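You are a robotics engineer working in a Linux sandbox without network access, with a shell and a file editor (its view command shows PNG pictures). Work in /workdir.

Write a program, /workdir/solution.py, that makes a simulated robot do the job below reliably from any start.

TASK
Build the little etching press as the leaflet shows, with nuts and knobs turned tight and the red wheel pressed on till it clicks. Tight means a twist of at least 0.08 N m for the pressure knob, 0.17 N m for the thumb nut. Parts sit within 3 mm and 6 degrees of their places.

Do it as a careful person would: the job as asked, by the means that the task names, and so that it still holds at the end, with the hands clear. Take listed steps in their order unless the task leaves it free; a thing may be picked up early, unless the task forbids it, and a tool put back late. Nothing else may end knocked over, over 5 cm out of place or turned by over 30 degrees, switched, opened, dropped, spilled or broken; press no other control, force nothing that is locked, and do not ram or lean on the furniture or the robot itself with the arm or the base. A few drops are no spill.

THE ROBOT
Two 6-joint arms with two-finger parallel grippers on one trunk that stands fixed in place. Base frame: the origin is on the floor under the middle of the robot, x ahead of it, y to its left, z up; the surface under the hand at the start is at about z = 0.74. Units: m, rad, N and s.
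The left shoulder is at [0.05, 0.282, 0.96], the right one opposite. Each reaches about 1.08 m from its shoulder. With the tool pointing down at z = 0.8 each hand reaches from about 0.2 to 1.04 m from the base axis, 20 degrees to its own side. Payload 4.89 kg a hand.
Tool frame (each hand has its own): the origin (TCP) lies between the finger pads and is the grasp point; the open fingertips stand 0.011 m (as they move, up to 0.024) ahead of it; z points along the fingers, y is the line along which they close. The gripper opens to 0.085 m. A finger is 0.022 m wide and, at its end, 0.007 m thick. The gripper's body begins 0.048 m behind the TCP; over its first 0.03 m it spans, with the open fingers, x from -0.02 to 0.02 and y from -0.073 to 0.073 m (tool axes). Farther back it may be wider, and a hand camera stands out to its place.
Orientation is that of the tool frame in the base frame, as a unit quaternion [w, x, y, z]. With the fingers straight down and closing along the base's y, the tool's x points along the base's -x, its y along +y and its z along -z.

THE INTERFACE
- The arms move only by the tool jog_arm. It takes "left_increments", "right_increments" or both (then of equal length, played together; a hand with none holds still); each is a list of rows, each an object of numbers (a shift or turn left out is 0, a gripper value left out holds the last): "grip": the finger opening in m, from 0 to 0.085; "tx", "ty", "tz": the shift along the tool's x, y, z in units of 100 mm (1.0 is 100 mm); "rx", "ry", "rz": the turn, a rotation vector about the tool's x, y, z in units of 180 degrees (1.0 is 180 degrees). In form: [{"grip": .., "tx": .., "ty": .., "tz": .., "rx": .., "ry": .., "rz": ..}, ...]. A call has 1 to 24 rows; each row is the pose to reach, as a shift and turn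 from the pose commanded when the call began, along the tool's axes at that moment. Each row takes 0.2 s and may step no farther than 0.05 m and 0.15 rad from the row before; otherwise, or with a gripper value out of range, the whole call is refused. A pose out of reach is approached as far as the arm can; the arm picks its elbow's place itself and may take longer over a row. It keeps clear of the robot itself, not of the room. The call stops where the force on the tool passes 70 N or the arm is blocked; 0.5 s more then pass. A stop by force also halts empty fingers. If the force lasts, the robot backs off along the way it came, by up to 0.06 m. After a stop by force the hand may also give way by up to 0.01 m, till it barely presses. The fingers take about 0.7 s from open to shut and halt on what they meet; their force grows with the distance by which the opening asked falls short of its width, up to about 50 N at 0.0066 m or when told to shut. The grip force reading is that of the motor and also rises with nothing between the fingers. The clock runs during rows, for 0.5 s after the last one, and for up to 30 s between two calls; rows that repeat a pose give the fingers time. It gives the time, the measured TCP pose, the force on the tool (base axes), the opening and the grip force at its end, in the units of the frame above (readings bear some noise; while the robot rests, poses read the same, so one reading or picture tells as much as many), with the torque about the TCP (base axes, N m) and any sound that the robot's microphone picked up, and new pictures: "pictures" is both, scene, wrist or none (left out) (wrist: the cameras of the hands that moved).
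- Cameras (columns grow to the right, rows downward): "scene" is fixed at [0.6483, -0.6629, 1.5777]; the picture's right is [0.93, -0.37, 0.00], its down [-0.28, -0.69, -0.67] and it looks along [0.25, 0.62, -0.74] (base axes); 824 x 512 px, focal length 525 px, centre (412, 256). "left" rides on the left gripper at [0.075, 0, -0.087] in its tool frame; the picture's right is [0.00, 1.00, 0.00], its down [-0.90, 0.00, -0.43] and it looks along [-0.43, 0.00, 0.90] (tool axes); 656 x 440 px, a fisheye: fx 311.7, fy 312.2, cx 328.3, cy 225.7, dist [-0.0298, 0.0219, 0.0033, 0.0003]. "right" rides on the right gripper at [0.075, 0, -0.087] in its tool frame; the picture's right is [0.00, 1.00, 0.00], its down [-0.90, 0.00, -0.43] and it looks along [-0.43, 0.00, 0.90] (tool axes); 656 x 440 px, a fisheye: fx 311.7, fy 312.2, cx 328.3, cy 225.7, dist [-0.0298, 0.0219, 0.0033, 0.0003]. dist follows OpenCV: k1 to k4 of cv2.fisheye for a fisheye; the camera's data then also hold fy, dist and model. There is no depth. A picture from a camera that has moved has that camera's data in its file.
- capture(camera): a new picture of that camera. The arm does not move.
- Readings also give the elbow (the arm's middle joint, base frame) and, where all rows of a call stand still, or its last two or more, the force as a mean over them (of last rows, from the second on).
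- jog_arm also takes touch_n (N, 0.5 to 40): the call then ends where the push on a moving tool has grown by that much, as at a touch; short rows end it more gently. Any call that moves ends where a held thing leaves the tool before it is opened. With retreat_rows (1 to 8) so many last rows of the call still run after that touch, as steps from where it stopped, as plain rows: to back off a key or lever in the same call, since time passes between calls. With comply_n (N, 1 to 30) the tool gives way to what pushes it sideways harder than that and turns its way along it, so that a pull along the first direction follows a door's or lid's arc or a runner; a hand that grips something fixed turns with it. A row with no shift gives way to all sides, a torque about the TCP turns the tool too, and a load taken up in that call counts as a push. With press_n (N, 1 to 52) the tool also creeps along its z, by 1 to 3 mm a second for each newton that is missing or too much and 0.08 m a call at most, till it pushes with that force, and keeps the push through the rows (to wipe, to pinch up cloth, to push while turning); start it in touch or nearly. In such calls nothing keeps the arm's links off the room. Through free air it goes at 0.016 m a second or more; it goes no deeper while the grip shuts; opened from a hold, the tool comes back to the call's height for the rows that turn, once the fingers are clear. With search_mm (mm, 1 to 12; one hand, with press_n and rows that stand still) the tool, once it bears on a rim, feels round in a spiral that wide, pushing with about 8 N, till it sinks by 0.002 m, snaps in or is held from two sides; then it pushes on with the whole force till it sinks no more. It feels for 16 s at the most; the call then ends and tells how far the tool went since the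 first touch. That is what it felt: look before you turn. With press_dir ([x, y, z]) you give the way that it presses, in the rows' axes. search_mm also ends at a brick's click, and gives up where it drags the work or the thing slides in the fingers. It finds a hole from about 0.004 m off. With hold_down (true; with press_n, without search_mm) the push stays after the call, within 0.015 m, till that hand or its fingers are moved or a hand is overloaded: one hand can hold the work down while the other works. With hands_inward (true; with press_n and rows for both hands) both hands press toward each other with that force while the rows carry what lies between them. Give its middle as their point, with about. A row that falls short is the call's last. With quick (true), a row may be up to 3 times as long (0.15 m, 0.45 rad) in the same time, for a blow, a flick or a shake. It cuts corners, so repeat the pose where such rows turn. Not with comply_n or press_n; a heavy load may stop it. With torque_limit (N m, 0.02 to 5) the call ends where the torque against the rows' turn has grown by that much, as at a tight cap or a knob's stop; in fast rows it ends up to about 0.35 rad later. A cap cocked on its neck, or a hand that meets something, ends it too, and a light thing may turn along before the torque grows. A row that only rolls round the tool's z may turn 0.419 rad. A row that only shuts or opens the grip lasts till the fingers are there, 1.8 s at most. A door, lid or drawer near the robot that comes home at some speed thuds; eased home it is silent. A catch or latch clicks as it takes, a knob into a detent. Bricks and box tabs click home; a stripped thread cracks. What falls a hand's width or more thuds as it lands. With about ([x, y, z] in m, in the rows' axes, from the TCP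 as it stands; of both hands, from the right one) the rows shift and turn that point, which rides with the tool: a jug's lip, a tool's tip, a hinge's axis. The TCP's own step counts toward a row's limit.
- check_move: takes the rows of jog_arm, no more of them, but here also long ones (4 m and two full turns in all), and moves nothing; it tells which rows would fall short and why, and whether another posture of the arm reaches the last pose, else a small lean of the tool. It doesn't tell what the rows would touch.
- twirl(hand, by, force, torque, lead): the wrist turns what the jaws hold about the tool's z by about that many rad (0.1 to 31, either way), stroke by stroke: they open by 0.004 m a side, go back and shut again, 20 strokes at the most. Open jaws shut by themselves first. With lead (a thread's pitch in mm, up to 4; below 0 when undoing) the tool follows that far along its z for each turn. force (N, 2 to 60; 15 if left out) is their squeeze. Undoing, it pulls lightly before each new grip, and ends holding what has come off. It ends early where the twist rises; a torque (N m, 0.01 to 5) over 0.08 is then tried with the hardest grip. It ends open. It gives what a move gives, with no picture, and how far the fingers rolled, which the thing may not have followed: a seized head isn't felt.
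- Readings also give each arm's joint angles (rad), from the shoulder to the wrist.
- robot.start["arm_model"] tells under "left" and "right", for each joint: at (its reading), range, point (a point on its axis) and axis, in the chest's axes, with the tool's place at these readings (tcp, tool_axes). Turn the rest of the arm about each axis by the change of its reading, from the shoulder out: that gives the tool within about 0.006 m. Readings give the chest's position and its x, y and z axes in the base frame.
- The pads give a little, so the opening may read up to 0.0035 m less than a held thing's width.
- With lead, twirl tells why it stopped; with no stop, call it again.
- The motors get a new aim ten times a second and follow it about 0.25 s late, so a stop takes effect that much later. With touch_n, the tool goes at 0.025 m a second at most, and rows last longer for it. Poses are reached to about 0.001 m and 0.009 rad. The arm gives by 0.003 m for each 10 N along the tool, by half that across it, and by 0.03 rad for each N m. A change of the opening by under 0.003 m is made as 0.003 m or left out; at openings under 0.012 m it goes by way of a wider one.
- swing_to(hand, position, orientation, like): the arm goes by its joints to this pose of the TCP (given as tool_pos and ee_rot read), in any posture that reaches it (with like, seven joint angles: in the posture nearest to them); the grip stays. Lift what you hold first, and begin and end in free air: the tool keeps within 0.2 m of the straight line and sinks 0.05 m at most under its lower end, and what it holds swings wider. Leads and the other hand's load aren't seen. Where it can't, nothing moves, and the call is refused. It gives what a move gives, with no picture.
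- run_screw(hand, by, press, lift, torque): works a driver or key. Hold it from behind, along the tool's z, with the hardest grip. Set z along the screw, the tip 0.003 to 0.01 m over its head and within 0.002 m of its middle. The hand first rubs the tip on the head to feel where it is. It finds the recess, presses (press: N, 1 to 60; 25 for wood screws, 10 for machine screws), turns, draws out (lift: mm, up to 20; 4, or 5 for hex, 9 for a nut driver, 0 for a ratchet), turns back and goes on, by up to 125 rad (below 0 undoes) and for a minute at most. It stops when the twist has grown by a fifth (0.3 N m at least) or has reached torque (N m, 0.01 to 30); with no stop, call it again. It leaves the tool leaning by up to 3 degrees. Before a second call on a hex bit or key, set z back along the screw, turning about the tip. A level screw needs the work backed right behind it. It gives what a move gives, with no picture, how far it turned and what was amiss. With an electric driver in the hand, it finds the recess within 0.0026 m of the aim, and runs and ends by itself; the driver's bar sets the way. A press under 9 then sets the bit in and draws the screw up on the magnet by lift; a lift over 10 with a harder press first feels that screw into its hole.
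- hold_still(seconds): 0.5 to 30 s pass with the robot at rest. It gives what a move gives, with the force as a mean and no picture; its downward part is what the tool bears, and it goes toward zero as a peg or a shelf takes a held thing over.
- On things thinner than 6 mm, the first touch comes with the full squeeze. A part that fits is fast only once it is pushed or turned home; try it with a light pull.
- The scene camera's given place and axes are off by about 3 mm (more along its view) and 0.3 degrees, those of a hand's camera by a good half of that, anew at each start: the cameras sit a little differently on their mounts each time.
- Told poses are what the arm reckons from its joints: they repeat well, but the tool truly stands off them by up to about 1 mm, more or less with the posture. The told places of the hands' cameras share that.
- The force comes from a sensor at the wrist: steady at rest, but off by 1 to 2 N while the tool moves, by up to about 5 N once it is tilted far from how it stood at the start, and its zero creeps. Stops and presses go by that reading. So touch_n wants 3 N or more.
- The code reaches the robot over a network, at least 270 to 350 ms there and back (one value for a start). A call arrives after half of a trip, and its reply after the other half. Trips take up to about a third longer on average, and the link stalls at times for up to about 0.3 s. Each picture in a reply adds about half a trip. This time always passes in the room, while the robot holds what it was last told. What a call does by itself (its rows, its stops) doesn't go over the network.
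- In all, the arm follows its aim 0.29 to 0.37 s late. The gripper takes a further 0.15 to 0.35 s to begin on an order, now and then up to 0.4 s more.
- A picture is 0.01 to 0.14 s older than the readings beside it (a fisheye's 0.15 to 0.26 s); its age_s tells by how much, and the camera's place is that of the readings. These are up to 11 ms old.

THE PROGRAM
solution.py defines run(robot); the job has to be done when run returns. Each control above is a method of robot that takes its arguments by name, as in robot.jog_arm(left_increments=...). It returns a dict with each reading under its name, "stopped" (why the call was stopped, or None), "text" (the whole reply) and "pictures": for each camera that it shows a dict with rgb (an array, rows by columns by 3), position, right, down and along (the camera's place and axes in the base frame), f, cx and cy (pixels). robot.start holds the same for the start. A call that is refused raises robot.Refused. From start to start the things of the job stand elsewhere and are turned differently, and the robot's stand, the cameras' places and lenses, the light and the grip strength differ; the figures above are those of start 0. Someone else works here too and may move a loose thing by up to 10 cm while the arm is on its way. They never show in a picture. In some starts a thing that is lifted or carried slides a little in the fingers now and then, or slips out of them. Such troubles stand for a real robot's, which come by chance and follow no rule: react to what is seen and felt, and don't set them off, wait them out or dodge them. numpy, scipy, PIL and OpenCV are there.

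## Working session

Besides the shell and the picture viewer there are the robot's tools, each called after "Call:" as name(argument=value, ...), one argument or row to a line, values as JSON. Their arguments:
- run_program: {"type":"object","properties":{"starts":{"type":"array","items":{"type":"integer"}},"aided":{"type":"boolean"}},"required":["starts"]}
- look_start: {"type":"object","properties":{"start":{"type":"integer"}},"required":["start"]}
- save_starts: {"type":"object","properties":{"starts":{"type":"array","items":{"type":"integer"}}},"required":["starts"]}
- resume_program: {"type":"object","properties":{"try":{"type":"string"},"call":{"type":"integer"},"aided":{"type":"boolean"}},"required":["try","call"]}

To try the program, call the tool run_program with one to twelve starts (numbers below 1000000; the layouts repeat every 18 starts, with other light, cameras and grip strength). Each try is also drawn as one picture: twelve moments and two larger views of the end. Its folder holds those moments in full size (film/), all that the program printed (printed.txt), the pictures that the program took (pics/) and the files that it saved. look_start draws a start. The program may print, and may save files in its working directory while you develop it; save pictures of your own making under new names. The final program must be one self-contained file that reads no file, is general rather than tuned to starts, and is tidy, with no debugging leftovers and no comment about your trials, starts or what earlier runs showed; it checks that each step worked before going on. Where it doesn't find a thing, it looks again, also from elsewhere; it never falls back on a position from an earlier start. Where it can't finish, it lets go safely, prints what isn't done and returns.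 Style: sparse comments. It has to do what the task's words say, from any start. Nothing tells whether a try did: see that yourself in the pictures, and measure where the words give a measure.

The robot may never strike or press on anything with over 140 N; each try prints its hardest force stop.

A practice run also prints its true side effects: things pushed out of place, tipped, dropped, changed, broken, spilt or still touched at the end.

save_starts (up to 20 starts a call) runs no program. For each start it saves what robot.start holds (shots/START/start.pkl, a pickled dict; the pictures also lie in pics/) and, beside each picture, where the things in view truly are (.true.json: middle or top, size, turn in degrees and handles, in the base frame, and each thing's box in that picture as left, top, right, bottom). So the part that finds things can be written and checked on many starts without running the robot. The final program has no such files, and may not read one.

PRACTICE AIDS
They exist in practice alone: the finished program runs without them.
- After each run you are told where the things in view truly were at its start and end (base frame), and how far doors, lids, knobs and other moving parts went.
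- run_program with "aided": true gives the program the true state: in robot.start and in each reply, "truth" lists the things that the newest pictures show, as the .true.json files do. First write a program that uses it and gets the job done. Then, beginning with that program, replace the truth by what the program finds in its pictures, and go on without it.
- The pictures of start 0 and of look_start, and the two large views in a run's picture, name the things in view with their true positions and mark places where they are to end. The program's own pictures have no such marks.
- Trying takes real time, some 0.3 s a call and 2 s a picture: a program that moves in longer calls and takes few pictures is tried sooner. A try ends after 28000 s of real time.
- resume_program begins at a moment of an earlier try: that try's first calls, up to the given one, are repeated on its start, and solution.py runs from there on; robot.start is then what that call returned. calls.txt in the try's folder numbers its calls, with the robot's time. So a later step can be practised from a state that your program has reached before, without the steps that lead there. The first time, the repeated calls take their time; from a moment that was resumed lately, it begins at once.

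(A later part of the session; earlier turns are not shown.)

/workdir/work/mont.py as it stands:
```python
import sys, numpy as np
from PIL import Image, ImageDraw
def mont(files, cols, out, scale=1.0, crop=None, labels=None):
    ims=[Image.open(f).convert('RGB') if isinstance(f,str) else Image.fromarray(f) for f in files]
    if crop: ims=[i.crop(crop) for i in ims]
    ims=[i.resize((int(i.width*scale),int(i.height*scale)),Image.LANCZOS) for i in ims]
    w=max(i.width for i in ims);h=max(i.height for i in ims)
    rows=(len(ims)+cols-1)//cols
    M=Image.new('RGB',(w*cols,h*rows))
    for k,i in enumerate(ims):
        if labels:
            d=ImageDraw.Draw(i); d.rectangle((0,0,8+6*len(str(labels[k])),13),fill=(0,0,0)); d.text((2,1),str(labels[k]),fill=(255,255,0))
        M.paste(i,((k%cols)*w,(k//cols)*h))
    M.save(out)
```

Call:
run_program(
  starts=[130,131,132,133,134,135,136,137,138,139],
)

```text
start 130: the program ran to its end; ended at 1824 s after 600 calls; force stops 0; side effects: none; picture: runs/041_start130/film.png
truly, at the start (base frame, m): drive roller middle [0.906, -0.111, 0.765], turned -90.0 degrees; top roller middle [0.915, -0.181, 0.765], turned -90.0 degrees; press bed middle [0.867, 0.33, 0.761], turned -90.0 degrees; grey press felt middle [0.778, 0.33, 0.759], turned -90.0 degrees; cream press felt middle [0.693, 0.33, 0.759], turned -90.0 degrees; side frame middle [0.95, 0.395, 0.809], turned -90.0 degrees; bearing block middle [0.689, 0.218, 0.76], turned -8.0 degrees; bridge bar middle [0.695, -0.026, 0.755], turned 132.0 degrees; side frame middle [0.95, 0.26, 0.809], turned -90.0 degrees; bearing block middle [0.656, -0.21, 0.76], turned -136.0 degrees; bridge bar middle [0.765, -0.294, 0.755], turned 160.0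 degrees; thumb nut middle [0.714, -0.105, 0.755], turned 123.0 degrees; thumb nut middle [0.834, -0.167, 0.755], turned 3.0 degrees; thumb nut middle [0.709, -0.196, 0.755], turned 102.0 degrees; thumb nut middle [0.65, -0.31, 0.755], turned 121.0 degrees; pressure knob middle [0.629, -0.113, 0.755], turned 147.0 degrees
truly, at the end (base frame, m): drive roller middle [0.838, 0.062, 0.795], turned -90.0 degrees; top roller middle [0.846, 0.061, 0.845], turned -90.0 degrees; press bed middle [0.846, 0.061, 0.815], turned -90.0 degrees; grey press felt middle [0.846, 0.062, 0.821], turned 90.0 degrees; cream press felt middle [0.845, 0.061, 0.826], turned -90.0 degrees; side frame middle [0.8, 0.062, 0.821], turned 91.0 degrees; bearing block middle [0.89, 0.062, 0.862], turned -90.0 degrees; bridge bar middle [0.89, 0.062, 0.886], turned 90.0 degrees; side frame middle [0.891, 0.062, 0.821], turned -90.0 degrees; bearing block middle [0.8, 0.062, 0.862], turned -89.0 degrees; bridge bar middle [0.8, 0.062, 0.886], turned -90.0 degrees; thumb nut middle [0.89, 0.101, 0.899], turned 149.0 degrees; thumb nut middle [0.8, 0.021, 0.899], turned -5.0 degrees; thumb nut middle [0.8, 0.101, 0.899], turned -166.0 degrees; thumb nut middle [0.89, 0.021, 0.899], turned 147.0 degrees; pressure knob middle [0.89, 0.062, 0.898], turned 151.0 degrees
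press bed: the fingers met something on their way to it
press bed: it has slid too far in the fingers
The press is built.

start 131: the program ran to its end; ended at 1730 s after 553 calls; force stops 0; side effects: none; picture: runs/041_start131/film.png
truly, at the start (base frame, m): drive roller middle [0.906, -0.211, 0.765], turned -90.0 degrees; top roller middle [0.915, -0.281, 0.765], turned -90.0 degrees; press bed middle [0.867, 0.23, 0.761], turned -90.0 degrees; grey press felt middle [0.778, 0.23, 0.759], turned -90.0 degrees; cream press felt middle [0.693, 0.23, 0.759], turned -90.0 degrees; side frame middle [0.95, 0.295, 0.809], turned -90.0 degrees; bearing block middle [0.752, -0.303, 0.76], turned 92.0 degrees; bridge bar middle [0.632, -0.03, 0.754], turned -47.0 degrees; side frame middle [0.95, 0.16, 0.809], turned -90.0 degrees; bearing block middle [0.684, -0.14, 0.76], turned 141.0 degrees; bridge bar middle [0.868, -0.386, 0.755], turned -71.0 degrees; thumb nut middle [0.707, -0.279, 0.755], turned -47.0 degrees; thumb nut middle [0.773, -0.225, 0.755], turned -77.0 degrees; thumb nut middle [0.739, -0.345, 0.755], turned -113.0 degrees; thumb nut middle [0.814, -0.279, 0.755], turned -167.0 degrees; pressure knob middle [0.731, -0.061, 0.759], turned 33.0 degrees
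truly, at the end (base frame, m): drive roller middle [0.837, -0.041, 0.795], turned -91.0 degrees; top roller middle [0.845, -0.041, 0.845], turned -91.0 degrees; press bed middle [0.845, -0.04, 0.815], turned -90.0 degrees; grey press felt middle [0.846, -0.04, 0.821], turned -90.0 degrees; cream press felt middle [0.846, -0.04, 0.826], turned -90.0 degrees; side frame middle [0.8, -0.04, 0.821], turned -91.0 degrees; bearing block middle [0.8, -0.04, 0.862], turned -91.0 degrees; bridge bar middle [0.89, -0.041, 0.886], turned -90.0 degrees; side frame middle [0.89, -0.041, 0.821], turned -91.0 degrees; bearing block middle [0.89, -0.041, 0.862], turned -91.0 degrees; bridge bar middle [0.8, -0.041, 0.886], turned 89.0 degrees; thumb nut middle [0.8, 0.0, 0.899], turned -33.0 degrees; thumb nut middle [0.89, -0.001, 0.899], turned -33.0 degrees; thumb nut middle [0.8, -0.08, 0.899], turned -94.0 degrees; thumb nut middle [0.89, -0.081, 0.899], turned -139.0 degrees; pressure knob middle [0.8, -0.041, 0.898], turned 70.0 degrees
cream felt: the right arm was stopped in row 7 (right hand): the held thing left the tool; the commanded pose is now the measured one
cream felt: it is not where it was
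The press is built.

start 132: the program ran to its end; ended at 1552 s after 494 calls; force stops 0; side effects: none; picture: runs/041_start132/film.png
truly, at the start (base frame, m): drive roller middle [0.906, -0.061, 0.765], turned -90.0 degrees; top roller middle [0.915, -0.131, 0.765], turned -90.0 degrees; press bed middle [0.867, 0.38, 0.761], turned -90.0 degrees; grey press felt middle [0.778, 0.38, 0.759], turned -90.0 degrees; cream press felt middle [0.693, 0.38, 0.759], turned -90.0 degrees; side frame middle [0.95, 0.445, 0.809], turned -90.0 degrees; bearing block middle [0.651, -0.135, 0.76], turned 119.0 degrees; bridge bar middle [0.803, -0.08, 0.755], turned -90.0 degrees; side frame middle [0.95, 0.31, 0.809], turned -90.0 degrees; bearing block middle [0.652, -0.182, 0.76], turned 9.0 degrees; bridge bar middle [0.803, -0.218, 0.755], turned -90.0 degrees; thumb nut middle [0.652, 0.166, 0.755], turned -84.0 degrees; thumb nut middle [0.743, 0.106, 0.755], turned 8.0 degrees; thumb nut middle [0.887, -0.248, 0.755], turned 5.0 degrees; thumb nut middle [0.662, 0.062, 0.755], turned 175.0 degrees; pressure knob middle [0.648, 0.102, 0.757], turned -147.0 degrees
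truly, at the end (base frame, m): drive roller middle [0.837, 0.111, 0.795], turned -90.0 degrees; top roller middle [0.845, 0.11, 0.845], turned -91.0 degrees; press bed middle [0.844, 0.11, 0.815], turned -90.0 degrees; grey press felt middle [0.844, 0.11, 0.821], turned -90.0 degrees; cream press felt middle [0.844, 0.11, 0.826], turned -90.0 degrees; side frame middle [0.799, 0.111, 0.821], turned 90.0 degrees; bearing block middle [0.89, 0.11, 0.862], turned 90.0 degrees; bridge bar middle [0.889, 0.11, 0.886], turned -90.0 degrees; side frame middle [0.89, 0.11, 0.821], turned -90.0 degrees; bearing block middle [0.8, 0.111, 0.862], turned -90.0 degrees; bridge bar middle [0.799, 0.11, 0.886], turned -90.0 degrees; thumb nut middle [0.89, 0.15, 0.899], turned -80.0 degrees; thumb nut middle [0.889, 0.07, 0.899], turned 11.0 degrees; thumb nut middle [0.799, 0.071, 0.899], turned 39.0 degrees; thumb nut middle [0.8, 0.151, 0.899], turned 157.0 degrees; pressure knob middle [0.799, 0.11, 0.898], turned 180.0 degrees
The press is built.

start 133: the program ran to its end; ended at 1730 s after 559 calls; force stops 0; side effects: none; picture: runs/041_start133/film.png
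truly, at the start (base frame, m): drive roller middle [0.906, -0.111, 0.765], turned -90.0 degrees; top roller middle [0.915, -0.181, 0.765], turned -90.0 degrees; press bed middle [0.867, 0.33, 0.761], turned -90.0 degrees; grey press felt middle [0.778, 0.33, 0.759], turned -90.0 degrees; cream press felt middle [0.693, 0.33, 0.759], turned -90.0 degrees; side frame middle [0.95, 0.395, 0.809], turned -90.0 degrees; bearing block middle [0.746, 0.129, 0.76], turned -87.0 degrees; bridge bar middle [0.721, 0.057, 0.755], turned -138.0 degrees; side frame middle [0.95, 0.26, 0.809], turned -90.0 degrees; bearing block middle [0.743, -0.268, 0.76], turned 165.0 degrees; bridge bar middle [0.837, -0.281, 0.755], turned -69.0 degrees; thumb nut middle [0.648, -0.001, 0.755], turned -22.0 degrees; thumb nut middle [0.723, -0.013, 0.755], turned -97.0 degrees; thumb nut middle [0.631, -0.185, 0.748], turned -77.0 degrees; thumb nut middle [0.627, -0.101, 0.752], turned -83.0 degrees; pressure knob middle [0.768, -0.174, 0.759], turned -157.0 degrees
truly, at the end (base frame, m): drive roller middle [0.838, 0.06, 0.795], turned -90.0 degrees; top roller middle [0.846, 0.06, 0.845], turned -90.0 degrees; press bed middle [0.846, 0.06, 0.815], turned -90.0 degrees; grey press felt middle [0.846, 0.061, 0.821], turned 90.0 degrees; cream press felt middle [0.845, 0.06, 0.826], turned -90.0 degrees; side frame middle [0.8, 0.061, 0.821], turned 90.0 degrees; bearing block middle [0.801, 0.061, 0.862], turned -90.0 degrees; bridge bar middle [0.89, 0.061, 0.886], turned 90.0 degrees; side frame middle [0.89, 0.06, 0.821], turned -90.0 degrees; bearing block middle [0.891, 0.06, 0.862], turned 90.0 degrees; bridge bar middle [0.801, 0.06, 0.886], turned 90.0 degrees; thumb nut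 middle [0.89, 0.101, 0.899], turned -34.0 degrees; thumb nut middle [0.89, 0.021, 0.899], turned -75.0 degrees; thumb nut middle [0.8, 0.101, 0.899], turned -34.0 degrees; thumb nut middle [0.8, 0.021, 0.899], turned -171.0 degrees; pressure knob middle [0.89, 0.061, 0.898], turned -133.0 degrees
bridge bar: the fingers did not take it as they should
The press is built.

start 134: the program ran to its end; ended at 759 s after 182 calls; force stops 0; side effects: none; picture: runs/041_start134/film.png
truly, at the start (base frame, m): drive roller middle [0.906, -0.061, 0.765], turned -90.0 degrees; top roller middle [0.915, -0.131, 0.765], turned -90.0 degrees; press bed middle [0.867, 0.38, 0.761], turned -90.0 degrees; grey press felt middle [0.778, 0.38, 0.759], turned -90.0 degrees; cream press felt middle [0.693, 0.38, 0.759], turned -90.0 degrees; side frame middle [0.95, 0.445, 0.809], turned -90.0 degrees; bearing block middle [0.759, 0.115, 0.76], turned -72.0 degrees; bridge bar middle [0.718, -0.001, 0.755], turned 176.0 degrees; side frame middle [0.95, 0.31, 0.809], turned -90.0 degrees; bearing block middle [0.757, 0.196, 0.76], turned -172.0 degrees; bridge bar middle [0.859, -0.233, 0.755], turned -141.0 degrees; thumb nut middle [0.677, 0.095, 0.755], turned -118.0 degrees; thumb nut middle [0.751, -0.075, 0.755], turned 22.0 degrees; thumb nut middle [0.63, -0.207, 0.752], turned 82.0 degrees; thumb nut middle [0.739, 0.07, 0.755], turned 169.0 degrees; pressure knob middle [0.803, -0.12, 0.759], turned -75.0 degrees
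truly, at the end (base frame, m): drive roller middle [0.906, -0.061, 0.765], turned -90.0 degrees; top roller middle [0.915, -0.131, 0.765], turned -90.0 degrees; press bed middle [0.867, 0.38, 0.761], turned -90.0 degrees; grey press felt middle [0.778, 0.38, 0.759], turned -90.0 degrees; cream press felt middle [0.693, 0.38, 0.759], turned -90.0 degrees; side frame middle [1.016, 0.402, 0.758], turned -99.0 degrees; bearing block middle [0.759, 0.115, 0.76], turned -72.0 degrees; bridge bar middle [0.718, -0.001, 0.755], turned 176.0 degrees; side frame middle [0.889, 0.11, 0.821], turned -90.0 degrees; bearing block middle [0.757, 0.196, 0.76], turned -172.0 degrees; bridge bar middle [0.859, -0.233, 0.755], turned -141.0 degrees; thumb nut middle [0.677, 0.095, 0.755], turned -118.0 degrees; thumb nut middle [0.751, -0.075, 0.755], turned 22.0 degrees; thumb nut middle [0.63, -0.207, 0.752], turned 82.0 degrees; thumb nut middle [0.739, 0.07, 0.755], turned 169.0 degrees; pressure knob middle [0.803, -0.12, 0.759], turned -75.0 degrees
side frame: the left arm was stopped in row 6 (left hand): the held thing left the tool; the commanded pose is now the measured one
side frame: no hand can get at it
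side frame: no hand can get at it
side frame: no hand can get at it
side frame: no hand can get at it
side frame: no hand can get at it
side frame: no hand can get at it
side frame: no hand can get at it
Not done: side frame, drive roller, press bed, grey felt, cream felt, top roller, bearing block, bearing block, bridge bar, bridge bar, thumb nut, thumb nut, thumb nut, thumb nut, pressure knob, pressure knob, red wheel

start 135: the program ran to its end; ended at 1884 s after 572 calls; force stops 0; side effects: none; picture: runs/041_start135/film.png
truly, at the start (base frame, m): drive roller middle [0.906, -0.061, 0.765], turned -90.0 degrees; top roller middle [0.915, -0.131, 0.765], turned -90.0 degrees; press bed middle [0.867, 0.38, 0.761], turned -90.0 degrees; grey press felt middle [0.778, 0.38, 0.759], turned -90.0 degrees; cream press felt middle [0.693, 0.38, 0.759], turned -90.0 degrees; side frame middle [0.95, 0.445, 0.809], turned -90.0 degrees; bearing block middle [0.607, 0.11, 0.751], turned 81.0 degrees; bridge bar middle [0.803, -0.08, 0.755], turned -90.0 degrees; side frame middle [0.95, 0.31, 0.809], turned -90.0 degrees; bearing block middle [0.739, 0.142, 0.76], turned -179.0 degrees; bridge bar middle [0.715, -0.201, 0.755], turned -91.0 degrees; thumb nut middle [0.651, -0.133, 0.755], turned 38.0 degrees; thumb nut middle [0.689, -0.023, 0.755], turned 47.0 degrees; thumb nut middle [0.744, 0.082, 0.755], turned -65.0 degrees; thumb nut middle [0.763, -0.191, 0.755], turned 26.0 degrees; pressure knob middle [0.848, -0.186, 0.759], turned 43.0 degrees
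truly, at the end (base frame, m): drive roller middle [0.837, 0.11, 0.795], turned -90.0 degrees; top roller middle [0.845, 0.11, 0.845], turned -89.0 degrees; press bed middle [0.845, 0.11, 0.815], turned -90.0 degrees; grey press felt middle [0.845, 0.109, 0.821], turned -89.0 degrees; cream press felt middle [0.846, 0.11, 0.826], turned 91.0 degrees; side frame middle [0.8, 0.11, 0.821], turned 91.0 degrees; bearing block middle [0.8, 0.11, 0.862], turned -89.0 degrees; bridge bar middle [0.89, 0.111, 0.886], turned -90.0 degrees; side frame middle [0.889, 0.111, 0.821], turned -90.0 degrees; bearing block middle [0.89, 0.111, 0.862], turned 90.0 degrees; bridge bar middle [0.8, 0.111, 0.886], turned -90.0 degrees; thumb nut middle [0.89, 0.07, 0.899], turned 55.0 degrees; thumb nut middle [0.8, 0.15, 0.899], turned 58.0 degrees; thumb nut middle [0.89, 0.15, 0.899], turned -59.0 degrees; thumb nut middle [0.8, 0.07, 0.899], turned 58.0 degrees; pressure knob middle [0.89, 0.111, 0.898], turned -96.0 degrees
cream felt: the left arm was stopped in row 5 (left hand): the held thing left the tool; the commanded pose is now the measured one
cream felt: the fingers did not take it as they should
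The press is built.

start 136: the program ran to its end; ended at 1714 s after 622 calls; force stops 0; side effects: none; picture: runs/041_start136/film.png
truly, at the start (base frame, m): drive roller middle [0.906, -0.161, 0.765], turned -90.0 degrees; top roller middle [0.915, -0.231, 0.765], turned -90.0 degrees; press bed middle [0.867, 0.28, 0.761], turned -90.0 degrees; grey press felt middle [0.778, 0.28, 0.759], turned -90.0 degrees; cream press felt middle [0.693, 0.28, 0.759], turned -90.0 degrees; side frame middle [0.95, 0.345, 0.809], turned -90.0 degrees; bearing block middle [0.65, -0.343, 0.76], turned 1.0 degrees; bridge bar middle [0.803, -0.18, 0.755], turned -90.0 degrees; side frame middle [0.95, 0.21, 0.809], turned -90.0 degrees; bearing block middle [0.75, 0.049, 0.76], turned 110.0 degrees; bridge bar middle [0.652, -0.25, 0.755], turned 92.0 degrees; thumb nut middle [0.722, 0.005, 0.755], turned -89.0 degrees; thumb nut middle [0.667, 0.038, 0.755], turned 35.0 degrees; thumb nut middle [0.631, -0.141, 0.748], turned 74.0 degrees; thumb nut middle [0.861, -0.288, 0.755], turned 107.0 degrees; pressure knob middle [0.685, -0.024, 0.759], turned 61.0 degrees
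truly, at the end (base frame, m): drive roller middle [0.837, 0.01, 0.795], turned -90.0 degrees; top roller middle [0.845, 0.009, 0.845], turned -90.0 degrees; press bed middle [0.845, 0.011, 0.815], turned -90.0 degrees; grey press felt middle [0.846, 0.011, 0.821], turned -90.0 degrees; cream press felt middle [0.846, 0.01, 0.826], turned -90.0 degrees; side frame middle [0.8, 0.01, 0.821], turned -90.0 degrees; bearing block middle [0.8, 0.01, 0.862], turned 90.0 degrees; bridge bar middle [0.801, 0.011, 0.886], turned -90.0 degrees; side frame middle [0.89, 0.01, 0.821], turned -90.0 degrees; bearing block middle [0.89, 0.01, 0.862], turned 90.0 degrees; bridge bar middle [0.89, 0.011, 0.886], turned 90.0 degrees; thumb nut middle [0.89, 0.05, 0.899], turned -75.0 degrees; thumb nut middle [0.89, -0.03, 0.899], turned 15.0 degrees; thumb nut middle [0.8, -0.03, 0.899], turned 21.0 degrees; thumb nut middle [0.8, 0.05, 0.899], turned 145.0 degrees; pressure knob middle [0.89, 0.011, 0.898], turned 156.0 degrees
The press is built.

start 137: the program ran to its end; ended at 1743 s after 577 calls; force stops 0; side effects: none; picture: runs/041_start137/film.png
truly, at the start (base frame, m): drive roller middle [0.906, -0.211, 0.765], turned -90.0 degrees; top roller middle [0.915, -0.281, 0.765], turned -90.0 degrees; press bed middle [0.867, 0.23, 0.761], turned -90.0 degrees; grey press felt middle [0.778, 0.23, 0.759], turned -90.0 degrees; cream press felt middle [0.693, 0.23, 0.759], turned -90.0 degrees; side frame middle [0.95, 0.295, 0.809], turned -90.0 degrees; bearing block middle [0.614, -0.055, 0.751], turned -61.0 degrees; bridge bar middle [0.803, -0.23, 0.755], turned -90.0 degrees; side frame middle [0.95, 0.16, 0.809], turned -90.0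 degrees; bearing block middle [0.641, -0.29, 0.76], turned 45.0 degrees; bridge bar middle [0.803, -0.368, 0.755], turned -90.0 degrees; thumb nut middle [0.644, -0.141, 0.755], turned 47.0 degrees; thumb nut middle [0.647, -0.35, 0.755], turned -34.0 degrees; thumb nut middle [0.754, -0.065, 0.755], turned -78.0 degrees; thumb nut middle [0.705, -0.264, 0.755], turned -9.0 degrees; pressure knob middle [0.747, -0.12, 0.759], turned -72.0 degrees
truly, at the end (base frame, m): drive roller middle [0.838, -0.04, 0.795], turned -90.0 degrees; top roller middle [0.846, -0.04, 0.845], turned -90.0 degrees; press bed middle [0.847, -0.039, 0.815], turned -90.0 degrees; grey press felt middle [0.846, -0.038, 0.821], turned -90.0 degrees; cream press felt middle [0.846, -0.037, 0.826], turned -90.0 degrees; side frame middle [0.801, -0.04, 0.821], turned -90.0 degrees; bearing block middle [0.801, -0.04, 0.862], turned 90.0 degrees; bridge bar middle [0.801, -0.039, 0.886], turned -90.0 degrees; side frame middle [0.891, -0.04, 0.821], turned -90.0 degrees; bearing block middle [0.891, -0.04, 0.862], turned 90.0 degrees; bridge bar middle [0.89, -0.04, 0.886], turned 90.0 degrees; thumb nut middle [0.891, 0.001, 0.899], turned 79.0 degrees; thumb nut middle [0.891, -0.079, 0.899], turned 0.0 degrees; thumb nut middle [0.801, -0.079, 0.899], turned -76.0 degrees; thumb nut middle [0.801, 0.001, 0.899], turned 7.0 degrees; pressure knob middle [0.801, -0.039, 0.898], turned -120.0 degrees
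The press is built.

start 138: the program ran to its end; ended at 1664 s after 554 calls; force stops 0; side effects: none; picture: runs/041_start138/film.png
truly, at the start (base frame, m): drive roller middle [0.906, -0.211, 0.765], turned -90.0 degrees; top roller middle [0.915, -0.281, 0.765], turned -90.0 degrees; press bed middle [0.867, 0.23, 0.761], turned -90.0 degrees; grey press felt middle [0.778, 0.23, 0.759], turned -90.0 degrees; cream press felt middle [0.693, 0.23, 0.759], turned -90.0 degrees; side frame middle [0.95, 0.295, 0.809], turned -90.0 degrees; bearing block middle [0.709, 0.069, 0.76], turned -147.0 degrees; bridge bar middle [0.649, -0.115, 0.755], turned -48.0 degrees; side frame middle [0.95, 0.16, 0.809], turned -90.0 degrees; bearing block middle [0.73, 0.017, 0.76], turned -100.0 degrees; bridge bar middle [0.763, -0.39, 0.755], turned 111.0 degrees; thumb nut middle [0.689, -0.003, 0.755], turned 104.0 degrees; thumb nut middle [0.644, -0.272, 0.755], turned 32.0 degrees; thumb nut middle [0.844, -0.409, 0.755], turned -176.0 degrees; thumb nut middle [0.755, -0.125, 0.755], turned -170.0 degrees; pressure knob middle [0.72, -0.199, 0.759], turned -168.0 degrees
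truly, at the end (base frame, m): top roller middle [0.846, -0.04, 0.845], turned -91.0 degrees; press bed middle [0.846, -0.038, 0.815], turned -90.0 degrees; grey press felt middle [0.846, -0.038, 0.821], turned -90.0 degrees; cream press felt middle [0.846, -0.041, 0.826], turned -90.0 degrees; side frame middle [0.801, -0.039, 0.821], turned -90.0 degrees; bearing block middle [0.891, -0.04, 0.862], turned -90.0 degrees; bridge bar middle [0.891, -0.039, 0.886], turned 91.0 degrees; side frame middle [0.891, -0.04, 0.821], turned -90.0 degrees; bearing block middle [0.801, -0.039, 0.862], turned -90.0 degrees; bridge bar middle [0.801, -0.039, 0.886], turned -90.0 degrees; thumb nut middle [0.801, -0.079, 0.899], turned 87.0 degrees; thumb nut middle [0.891, 0.001, 0.899], turned 60.0 degrees; thumb nut middle [0.801, 0.001, 0.899], turned -138.0 degrees; thumb nut middle [0.891, -0.079, 0.899], turned -175.0 degrees; pressure knob middle [0.891, -0.039, 0.898], turned 152.0 degrees; pressure knob middle [0.801, -0.039, 0.898], turned 9.0 degrees
The press is built.

start 139: the program ran to its end; ended at 1989 s after 600 calls; force stops 0; side effects: none; picture: runs/041_start139/film.png
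truly, at the start (base frame, m): drive roller middle [0.906, -0.061, 0.765], turned -90.0 degrees; top roller middle [0.915, -0.131, 0.765], turned -90.0 degrees; press bed middle [0.867, 0.38, 0.761], turned -90.0 degrees; grey press felt middle [0.778, 0.38, 0.759], turned -90.0 degrees; cream press felt middle [0.693, 0.38, 0.759], turned -90.0 degrees; side frame middle [0.95, 0.445, 0.809], turned -90.0 degrees; bearing block middle [0.649, 0.131, 0.76], turned -51.0 degrees; bridge bar middle [0.744, 0.122, 0.755], turned 82.0 degrees; side frame middle [0.95, 0.31, 0.809], turned -90.0 degrees; bearing block middle [0.629, -0.116, 0.753], turned 162.0 degrees; bridge bar middle [0.803, -0.218, 0.755], turned -90.0 degrees; thumb nut middle [0.631, -0.045, 0.749], turned -129.0 degrees; thumb nut middle [0.848, -0.228, 0.755], turned 61.0 degrees; thumb nut middle [0.749, -0.09, 0.755], turned -76.0 degrees; thumb nut middle [0.71, -0.143, 0.755], turned -118.0 degrees; pressure knob middle [0.708, 0.045, 0.759], turned 142.0 degrees
truly, at the end (base frame, m): drive roller middle [0.837, 0.111, 0.795], turned -90.0 degrees; top roller middle [0.845, 0.111, 0.845], turned -90.0 degrees; press bed middle [0.846, 0.111, 0.815], turned -90.0 degrees; grey press felt middle [0.846, 0.11, 0.821], turned -90.0 degrees; cream press felt middle [0.845, 0.111, 0.826], turned -90.0 degrees; side frame middle [0.8, 0.111, 0.821], turned 90.0 degrees; bearing block middle [0.89, 0.111, 0.862], turned -90.0 degrees; bridge bar middle [0.89, 0.111, 0.886], turned -90.0 degrees; side frame middle [0.89, 0.111, 0.821], turned -90.0 degrees; bearing block middle [0.8, 0.111, 0.862], turned 90.0 degrees; bridge bar middle [0.8, 0.11, 0.886], turned -90.0 degrees; thumb nut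 middle [0.8, 0.151, 0.899], turned -89.0 degrees; thumb nut middle [0.8, 0.071, 0.899], turned 103.0 degrees; thumb nut middle [0.89, 0.151, 0.899], turned -58.0 degrees; thumb nut middle [0.89, 0.071, 0.899], turned -33.0 degrees; pressure knob middle [0.89, 0.111, 0.898], turned -149.0 degrees
side frame: the left arm was stopped in row 3 (left hand): the held thing left the tool; the commanded pose is now the measured one
side frame: the left arm was stopped in row 5 (left hand): the held thing left the tool; the commanded pose is now the measured one
press bed: the fingers met something on their way to it
bridge bar: the right arm was stopped in row 6 (right hand): the held thing left the tool; the commanded pose is now the measured one
The press is built.
```

```bash
cd /workdir; ls runs/041_start134 runs/041_start134/film runs/041_start134/pics | head -60; cat runs/041_start134/calls.txt | sed -n 1,60p
```

```text
runs/041_start134:
calls.txt
film
film.png
pics
printed.txt
solution.py

runs/041_start134/film:
00_0s.png
01_25s.png
02_44s.png
03_100s.png
04_129s.png
05_156s.png
06_197s.png
07_263s.png
08_359s.png
09_497s.png
10_616s.png
11_759s.png

runs/041_start134/pics:
000_left.json
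000_left.png
000_right.json
000_right.png
000_scene.json
000_scene.png
002_left.json
002_left.png
004_left.json
004_left.png
005_left.json
005_left.png
007_left.json
007_left.png
008_left.json
008_left.png
009_left.json
009_left.png
011_left.json
011_left.png
012_left.json
012_left.png
013_left.json
013_left.png
017_right.json
017_right.png
018_right.json
018_right.png
020_right.json
020_right.png
021_right.json
021_right.png
022_right.json
022_right.png
024_right.json
024_right.png
025_right.json
1 3.3 s jog_arm
2 5.1 s jog_arm
3 7.7 s jog_arm
4 10.2 s jog_arm
5 12.4 s jog_arm
6 14.9 s jog_arm
7 17.5 s jog_arm
8 19.7 s jog_arm
9 22.2 s jog_arm
10 24.8 s jog_arm
11 30.6 s jog_arm
12 33.6 s jog_arm
13 36.2 s jog_arm
14 38.7 s jog_arm
15 41.1 s jog_arm
16 43.7 s jog_arm
17 46.3 s jog_arm
18 48.5 s jog_arm
19 51.0 s jog_arm
20 53.6 s jog_arm
21 89.1 s jog_arm
22 94.2 s jog_arm
23 95.6 s jog_arm
24 98.2 s jog_arm
25 99.9 s jog_arm
26 101.5 s jog_arm
27 105.6 s jog_arm
28 107.5 s jog_arm
29 110.0 s jog_arm
30 111.5 s jog_arm
31 121.2 s jog_arm
32 124.3 s jog_arm
33 126.7 s jog_arm
34 129.3 s jog_arm
35 129.6 s capture
36 133.1 s jog_arm
37 134.5 s jog_arm
38 137.1 s jog_arm
39 138.9 s jog_arm
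40 140.5 s jog_arm
41 142.6 s jog_arm
42 147.2 s jog_arm
43 150.6 s jog_arm
44 153.2 s jog_arm
45 155.8 s jog_arm
46 157.9 s jog_arm
47 160.6 s jog_arm
48 163.2 s jog_arm
49 165.4 s jog_arm
50 167.9 s jog_arm
51 170.5 s jog_arm
52 176.3 s jog_arm
53 179.2 s jog_arm
54 181.7 s jog_arm
55 184.3 s jog_arm
56 186.7 s jog_arm
57 189.3 s jog_arm
58 191.9 s jog_arm
59 194.1 s jog_arm
60 196.6 s jog_arm
```

View /workdir/runs/041_start134/film.png

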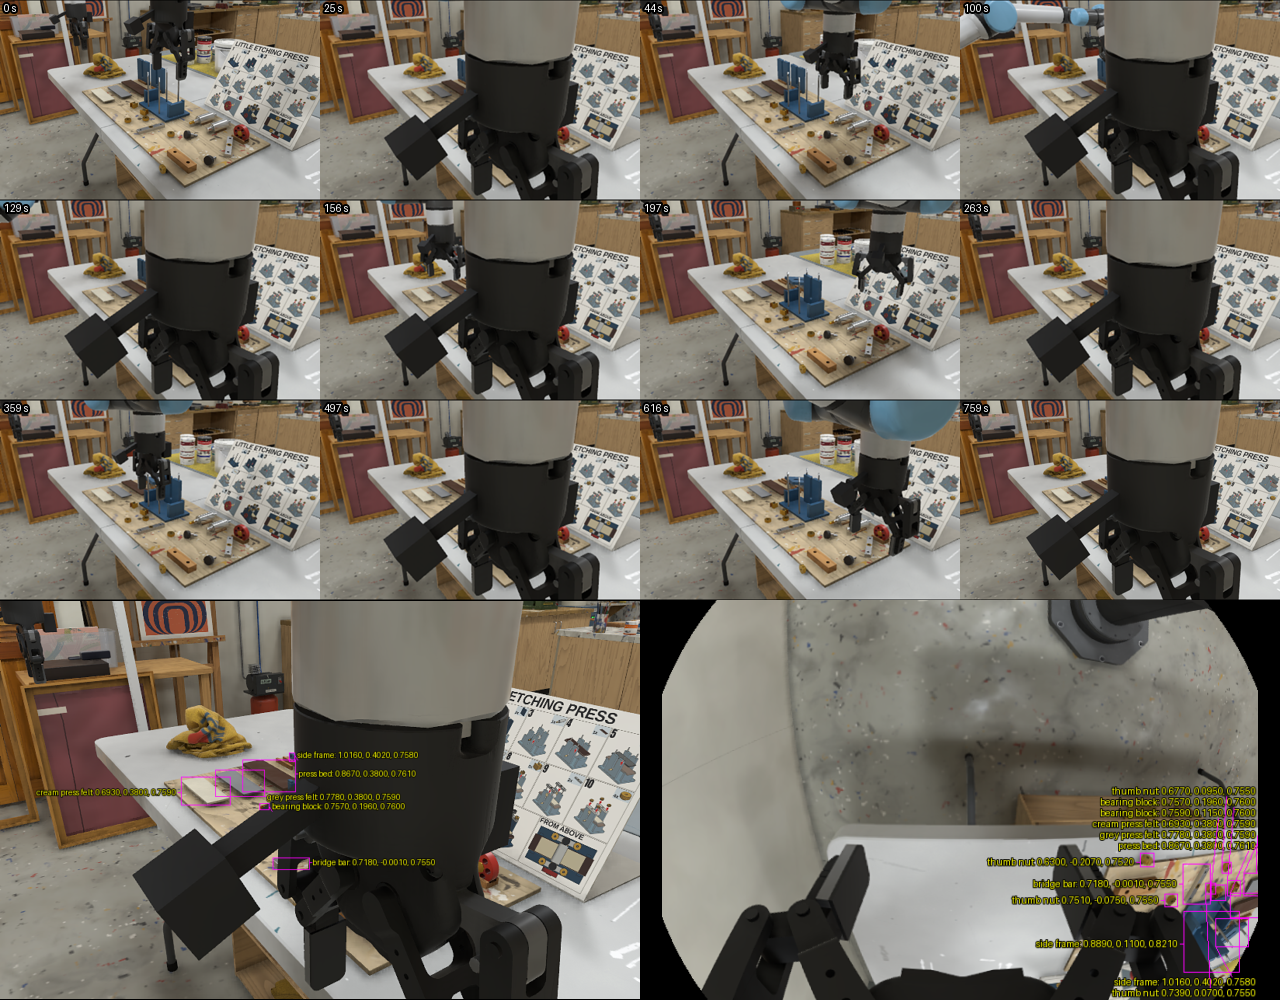

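View /workdir/runs/041_start137/film.png

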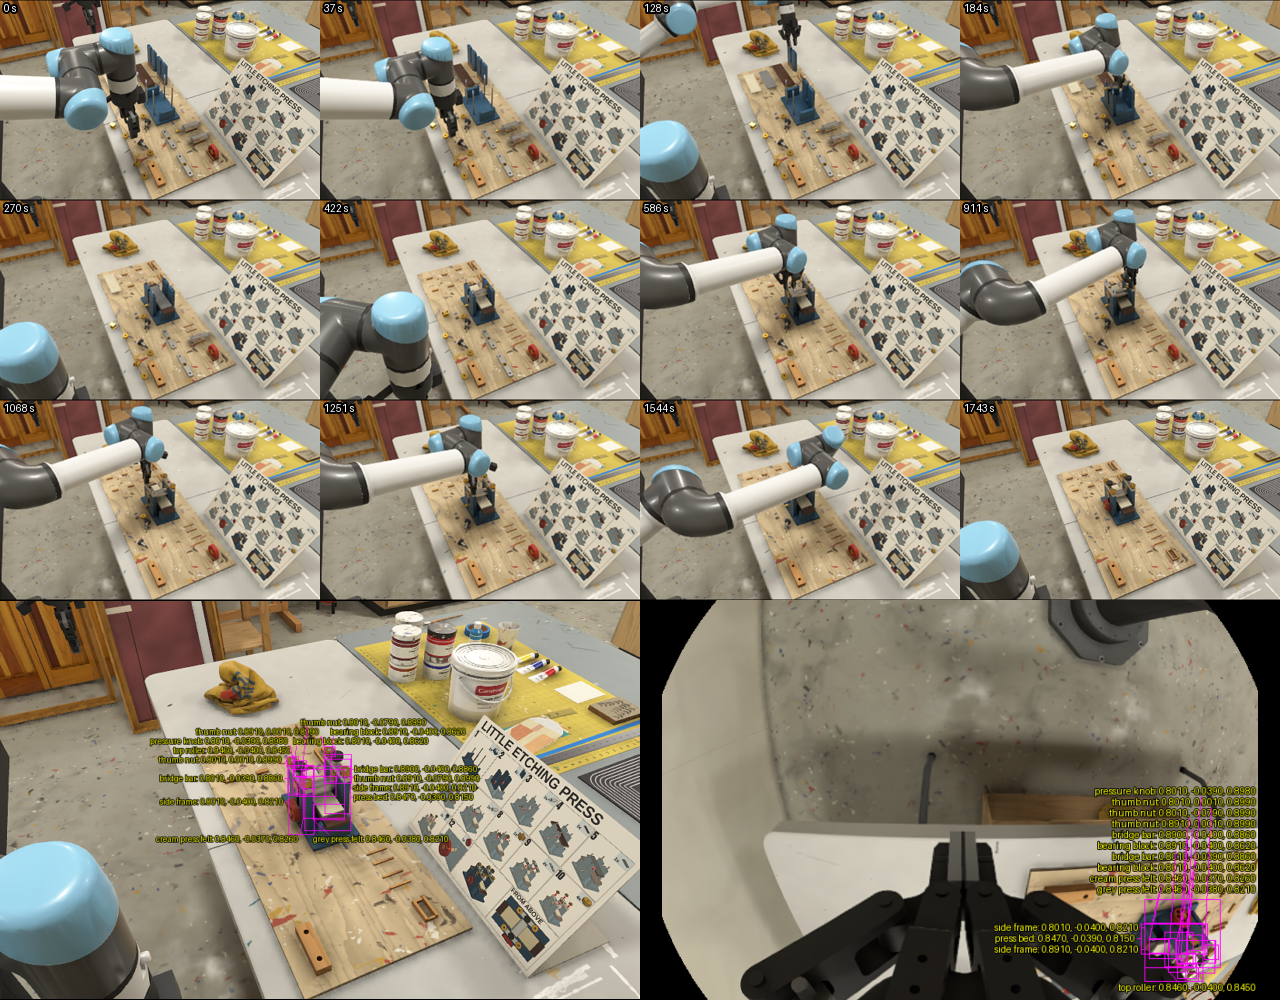

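```bash
cd /workdir; ls runs/041_start134/pics | grep png | tr '\n' ' '; echo; sed -n 1,200p work/dev.py; cat work/t_re.py; cat work/t_drop.py
```

```text
000_left.png 000_right.png 000_scene.png 002_left.png 004_left.png 005_left.png 007_left.png 008_left.png 009_left.png 011_left.png 012_left.png 013_left.png 017_right.png 018_right.png 020_right.png 021_right.png 022_right.png 024_right.png 025_right.png 026_right.png 028_right.png 031_left.png 038_left.png 050_left.png 051_left.png 060_left.png 061_left.png 062_left.png 064_left.png 065_left.png 066_left.png 067_left.png 069_left.png 070_left.png 073_right.png 074_right.png 075_right.png 076_right.png 078_right.png 079_right.png 080_right.png 081_right.png 083_right.png 086_left.png 087_left.png 088_left.png 089_left.png 090_left.png 092_left.png 093_left.png 094_left.png 095_left.png 098_right.png 099_right.png 100_right.png 101_right.png 102_right.png 103_right.png 105_right.png 106_right.png 107_right.png 110_left.png 111_left.png 112_left.png 113_left.png 114_left.png 115_left.png 116_left.png 118_left.png 119_left.png 121_right.png 122_right.png 123_right.png 125_right.png 126_right.png 127_right.png 128_right.png 129_right.png 130_right.png 133_left.png 134_left.png 135_left.png 136_left.png 137_left.png 138_left.png 139_left.png 140_left.png 141_left.png 144_right.png 145_right.png 146_right.png 147_right.png 148_right.png 149_right.png 150_right.png 152_right.png 153_right.png 156_left.png 157_left.png 158_left.png 159_left.png 160_left.png 161_left.png 162_left.png 163_left.png 164_left.png 167_right.png 168_right.png 169_right.png 170_right.png 171_right.png 172_right.png 173_right.png 174_right.png 175_right.png 178_left.png 179_left.png 180_left.png 181_left.png 182_left.png 183_left.png 184_left.png 185_left.png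 186_left.png 188_right.png 190_right.png 191_right.png 192_right.png 193_right.png 194_right.png 195_right.png 196_right.png 197_right.png 200_left.png 201_left.png 202_left.png 203_left.png 204_left.png 205_left.png 206_left.png 207_left.png 208_left.png 210_right.png 211_right.png 212_right.png 214_right.png 215_right.png 216_right.png 217_right.png 218_right.png 219_right.png 
import sys, json, glob, os, pickle, time
sys.path.insert(0,'/workdir/work')
from PIL import Image
from mont import mont
def _src(skip=()):
    return ''.join(open(f).read() for f in sorted(glob.glob('/workdir/src/[a-y]_*.py')))
open('/workdir/work/_all.py','w').write(_src())
from _all import *
import _all
np.set_printoptions(precision=2,suppress=True,linewidth=170)
def pic(p):
    p=p.replace('.png','')
    d=json.load(open(p+'.json')); d['rgb']=np.array(Image.open(p+'.png').convert('RGB')); return d
def lv(p): return View(pic(p))
def qpose(p,q): return pose(p,Rotation.from_quat(np.roll(q,-1)).as_matrix())
def overlay(view, shapes, zoom=3, pad=12, others=None, gamma=0.8, step=1.5e-3, size=None, centre=None):
    pts=[view.project(s.outline(view,others,step)[0]) for s in shapes]
    allp=np.vstack(pts)
    if not len(allp): allp=np.array([[0,0],[655,439.]])
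    lo=np.maximum(allp.min(0)-pad,0).astype(int); hi=np.minimum(allp.max(0)+pad,view.rgb.shape[1::-1]).astype(int)
    if size: zoom=min(size[0]/(hi-lo)[0],size[1]/(hi-lo)[1])
    im=(255*(view.rgb[lo[1]:hi[1],lo[0]:hi[0]]/255)**gamma).astype(np.uint8)
    im=cv2.resize(im,None,fx=zoom,fy=zoom,interpolation=cv2.INTER_CUBIC)
    for k,p in enumerate(pts):
        for u in (p-lo+0.5)*zoom-0.5: cv2.circle(im,(int(u[0]*16),int(u[1]*16)),14,[(0,255,0),(255,0,255),(0,255,255),(255,0,0)][k%4],-1,cv2.LINE_AA,4)
    return im

def ray(v,uv):
    uv=np.asarray(uv,float); q=(uv-v.centre)/v.focal
    r=np.linalg.norm(q,axis=-1,keepdims=True)+1e-12; t=r.copy()
    if v.lens is None: t=np.arctan(r)
    else:
        for _ in range(8): t=r/v.bend(t)
    return np.concatenate([q/r*np.sin(t),np.cos(t)],-1)@v.T[:3,:3].T
def on_plane(v,uv,k,val):
    d=ray(v,uv); return v.eye+d*((val-v.eye[k])/d[...,k])[...,None]
_K={}
def cal(run,hand,start):
    key=(run,hand)
    if key not in _K:
        s=pickle.load(open(f'/workdir/shots/{start}/start.pkl','rb'))
        H=qpose(s[hand+'_tool_pos'],s[hand+'_ee_rot'])
        v=View(s['pictures'][hand]).moved(inverse(H))
        C,sup=mount_error([v])
        _K[key]=(v.T,inverse(C)@v.T)
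        print('cal',hand,C[:3,3]*1000,sup)
    return _K[key]
def cv(run,n,hand,start=0):
    told,true=cal(run,hand,start)
    v=lv(f'/workdir/runs/{run}/pics/{n:03d}_{hand}')
    H=v.T@inverse(told); v.T=H@true; v.H=H
    return v
def grid(v,o,ex,ey,x0,x1,y0,y1,res,step=5,gain=1.3):
    o=np.asarray(o,float)*MM
    a,b=np.meshgrid(np.arange(x0,x1,res),np.arange(y1,y0,-res))
    m=v.project(o+(a[...,None]*np.asarray(ex)+b[...,None]*np.asarray(ey))*MM).astype(np.float32)
    im=np.clip(cv2.remap(v.rgb,m[...,0],m[...,1],cv2.INTER_CUBIC),0,255)
    im=(255*(im/255.)**(1/gain)).astype(np.uint8); ov=im.copy()
    for x in np.arange(np.ceil(x0/step)*step,x1,step):
        u=int(round((x-x0)/res)); cv2.line(ov,(u,0),(u,im.shape[0]),(0,255,255),1)
        if round(x/step)%2==0: cv2.putText(im,'%d'%round(x),(u+1,im.shape[0]-3),0,0.35,(255,0,0),1)
    for y in np.arange(np.ceil(y0/step)*step,y1,step):
        u=int(round((y1-y)/res)); cv2.line(ov,(0,u),(im.shape[1],u),(0,255,255),1)
        if round(y/step)%2==0: cv2.putText(im,'%d'%round(y),(1,u-1),0,0.35,(255,0,0),1)
    return cv2.addWeighted(im,0.75,ov,0.25,0)
def unpack(d):
    v=object.__new__(View); v.T,v.tool,v.focal,v.centre,v.lens=d['T'],d['tool'],d['focal'],d['centre'],d['lens']
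    v.rgb=d['rgb']; v.soft=cv2.GaussianBlur(v.rgb.astype(np.uint16)*256,(0,0),0.7); v.hand=hand_at(d.get('width',0.085))[0].at(v.tool); return v
def survey(run): return [unpack(d) for d in pickle.load(open(glob.glob(f'/workdir/runs/{run:03d}_*/survey.pkl')[0],'rb'))]
def loadv(f):
    f=glob.glob(f)[0]; d=pickle.load(open(f,'rb')); d['rgb']=cv2.imdecode(d['rgb'],1)
    v=unpack(d); v.hand=Shape(d['hand']); v.camera=d['camera']; v.shapes=[Shape(s) for s in d['shapes']]; v.others=d['others'] and Shape(d['others']); return v
def loadsv(f):
    out=[]
    for d in pickle.load(open(glob.glob(f)[0],'rb')):
        d['rgb']=cv2.imdecode(d['rgb'],1); v=unpack(d); v.camera=d['camera']; out.append(v)
    return out
KN={k.name:k for k in (FRAME,DRIVE_ROLLER,TOP_ROLLER,BED,GREY_FELT,CREAM_FELT,BLOCK,BAR,NUT,KNOB,WHEEL)}
def loadst(f):
    d=pickle.load(open(glob.glob(f)[0],'rb')); b=object.__new__(Bench); b.P,b.B,b.parts=d['P'],d['B'],[]
    for n,v in d['parts']:
        p=Part(KN[n],None); p.__dict__.update(v); b.parts.append(p)
    return b
_all.note=lambda *w,**k: print(*[f'{x:.2f}' if isinstance(x,(float,np.floating)) else x for x in w])
"""t_re.py RUN survey_call state_glob kind... : re-find kinds in a saved survey, other parts known from a state"""
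from dev import *
run,n=sys.argv[1],int(sys.argv[2]); b=loadst(f'/workdir/runs/{run}/{sys.argv[3]}'); views=loadsv(f'/workdir/runs/{run}/survey_{n:03d}*')
kinds=[next(k for k in KN.values() if a in k.name) for a in sys.argv[4:]]
b.parts=[p for p in b.parts if p.built or p.kind not in kinds]
t=time.time(); F=find_parts(views,b.B,kinds,sum((p.shape for p in b.loose()),b.press())); print(f'{time.time()-t:.0f}s',[(p.middle*1e3,p.side_up,round(angle(p.T[:3,:3]@p.kind.ups[p.side_up],Z),1)) for p in F])
ims=[]
for p in F:
    for v in best_views(views,p.middle,3)[::2]: ims.append(overlay(v,[p.shape],pad=25,size=(390,390),others=b.things(p)))
W=np.zeros((390,390*max(1,len(ims)),3),np.uint8)
for k,im in enumerate(ims): W[:im.shape[0],k*390:k*390+im.shape[1]]=im[:390,:390]
Image.fromarray(W).save(os.environ.get('OUT','/tmp/m.png'))
"""t_drop.py kind side n [seed]: random dropped poses -> can choose() get the part to its seat?"""
from t_pl import *
name,side,n=sys.argv[1],int(sys.argv[2]),int(sys.argv[3]); rng=np.random.default_rng(int(sys.argv[4]) if len(sys.argv)>4 else 0)
kind=next(k for k in ALL if name in k.name)
print(kind.name,'grips',len(grips_of(kind)[0]),'makeshift',(grips_of(kind)[2]>=MAKESHIFT).sum())
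for t in range(n):
    i=rng.choice([21,22,23,25,26,27,28,11,30,31,32,34,35,0,1,2,5]); b=setup(i); B=Builder(b)
    k=rng.choice([k for k,s in enumerate(STEPS) if s.kind is kind])
    for st in STEPS[:k]:
        p=b.loose(st.kind)[0]; p.T=b.P@st.home; p.built=True
    B.todo=STEPS[k:]; part=b.loose(kind)[0]
    for p in b.loose(kind)[1:]: b.parts.remove(p)
    others=Shape(s for s in b.things(part).solids if s[4] not in ('table','wood'))
    while True:
        xy=np.array([rng.uniform(-0.2,0.11),rng.uniform(-0.35,0.35),BOARD_TOP]); yaw=rng.uniform(0,360)
        part.T=b.B@pose(xy,turn(Z,yaw))@rests_of(kind)[side][0]
        if others.distance(apply(part.T,kind.skin)).min()>0.004: break
    t0=time.time(); LOG.clear()
    try: p,plan=B.choose(B.todo[0]); fake_pick(b,p,plan); fake_down(b,plan.arm,plan.visits[1]); res='ok'
    except Trouble as e: res='FAIL'
    print(res,i,k,np.round(xy[:2]*1e3),round(yaw),f'{time.time()-t0:.0f}s',*[f'| {w[1][-5:]} {w[2]:.0f} {w[3][0]} {np.round(w[4])}' if w[0] in('aside','plan') else w for w in LOG if w[0]!='route'],flush=True)
```

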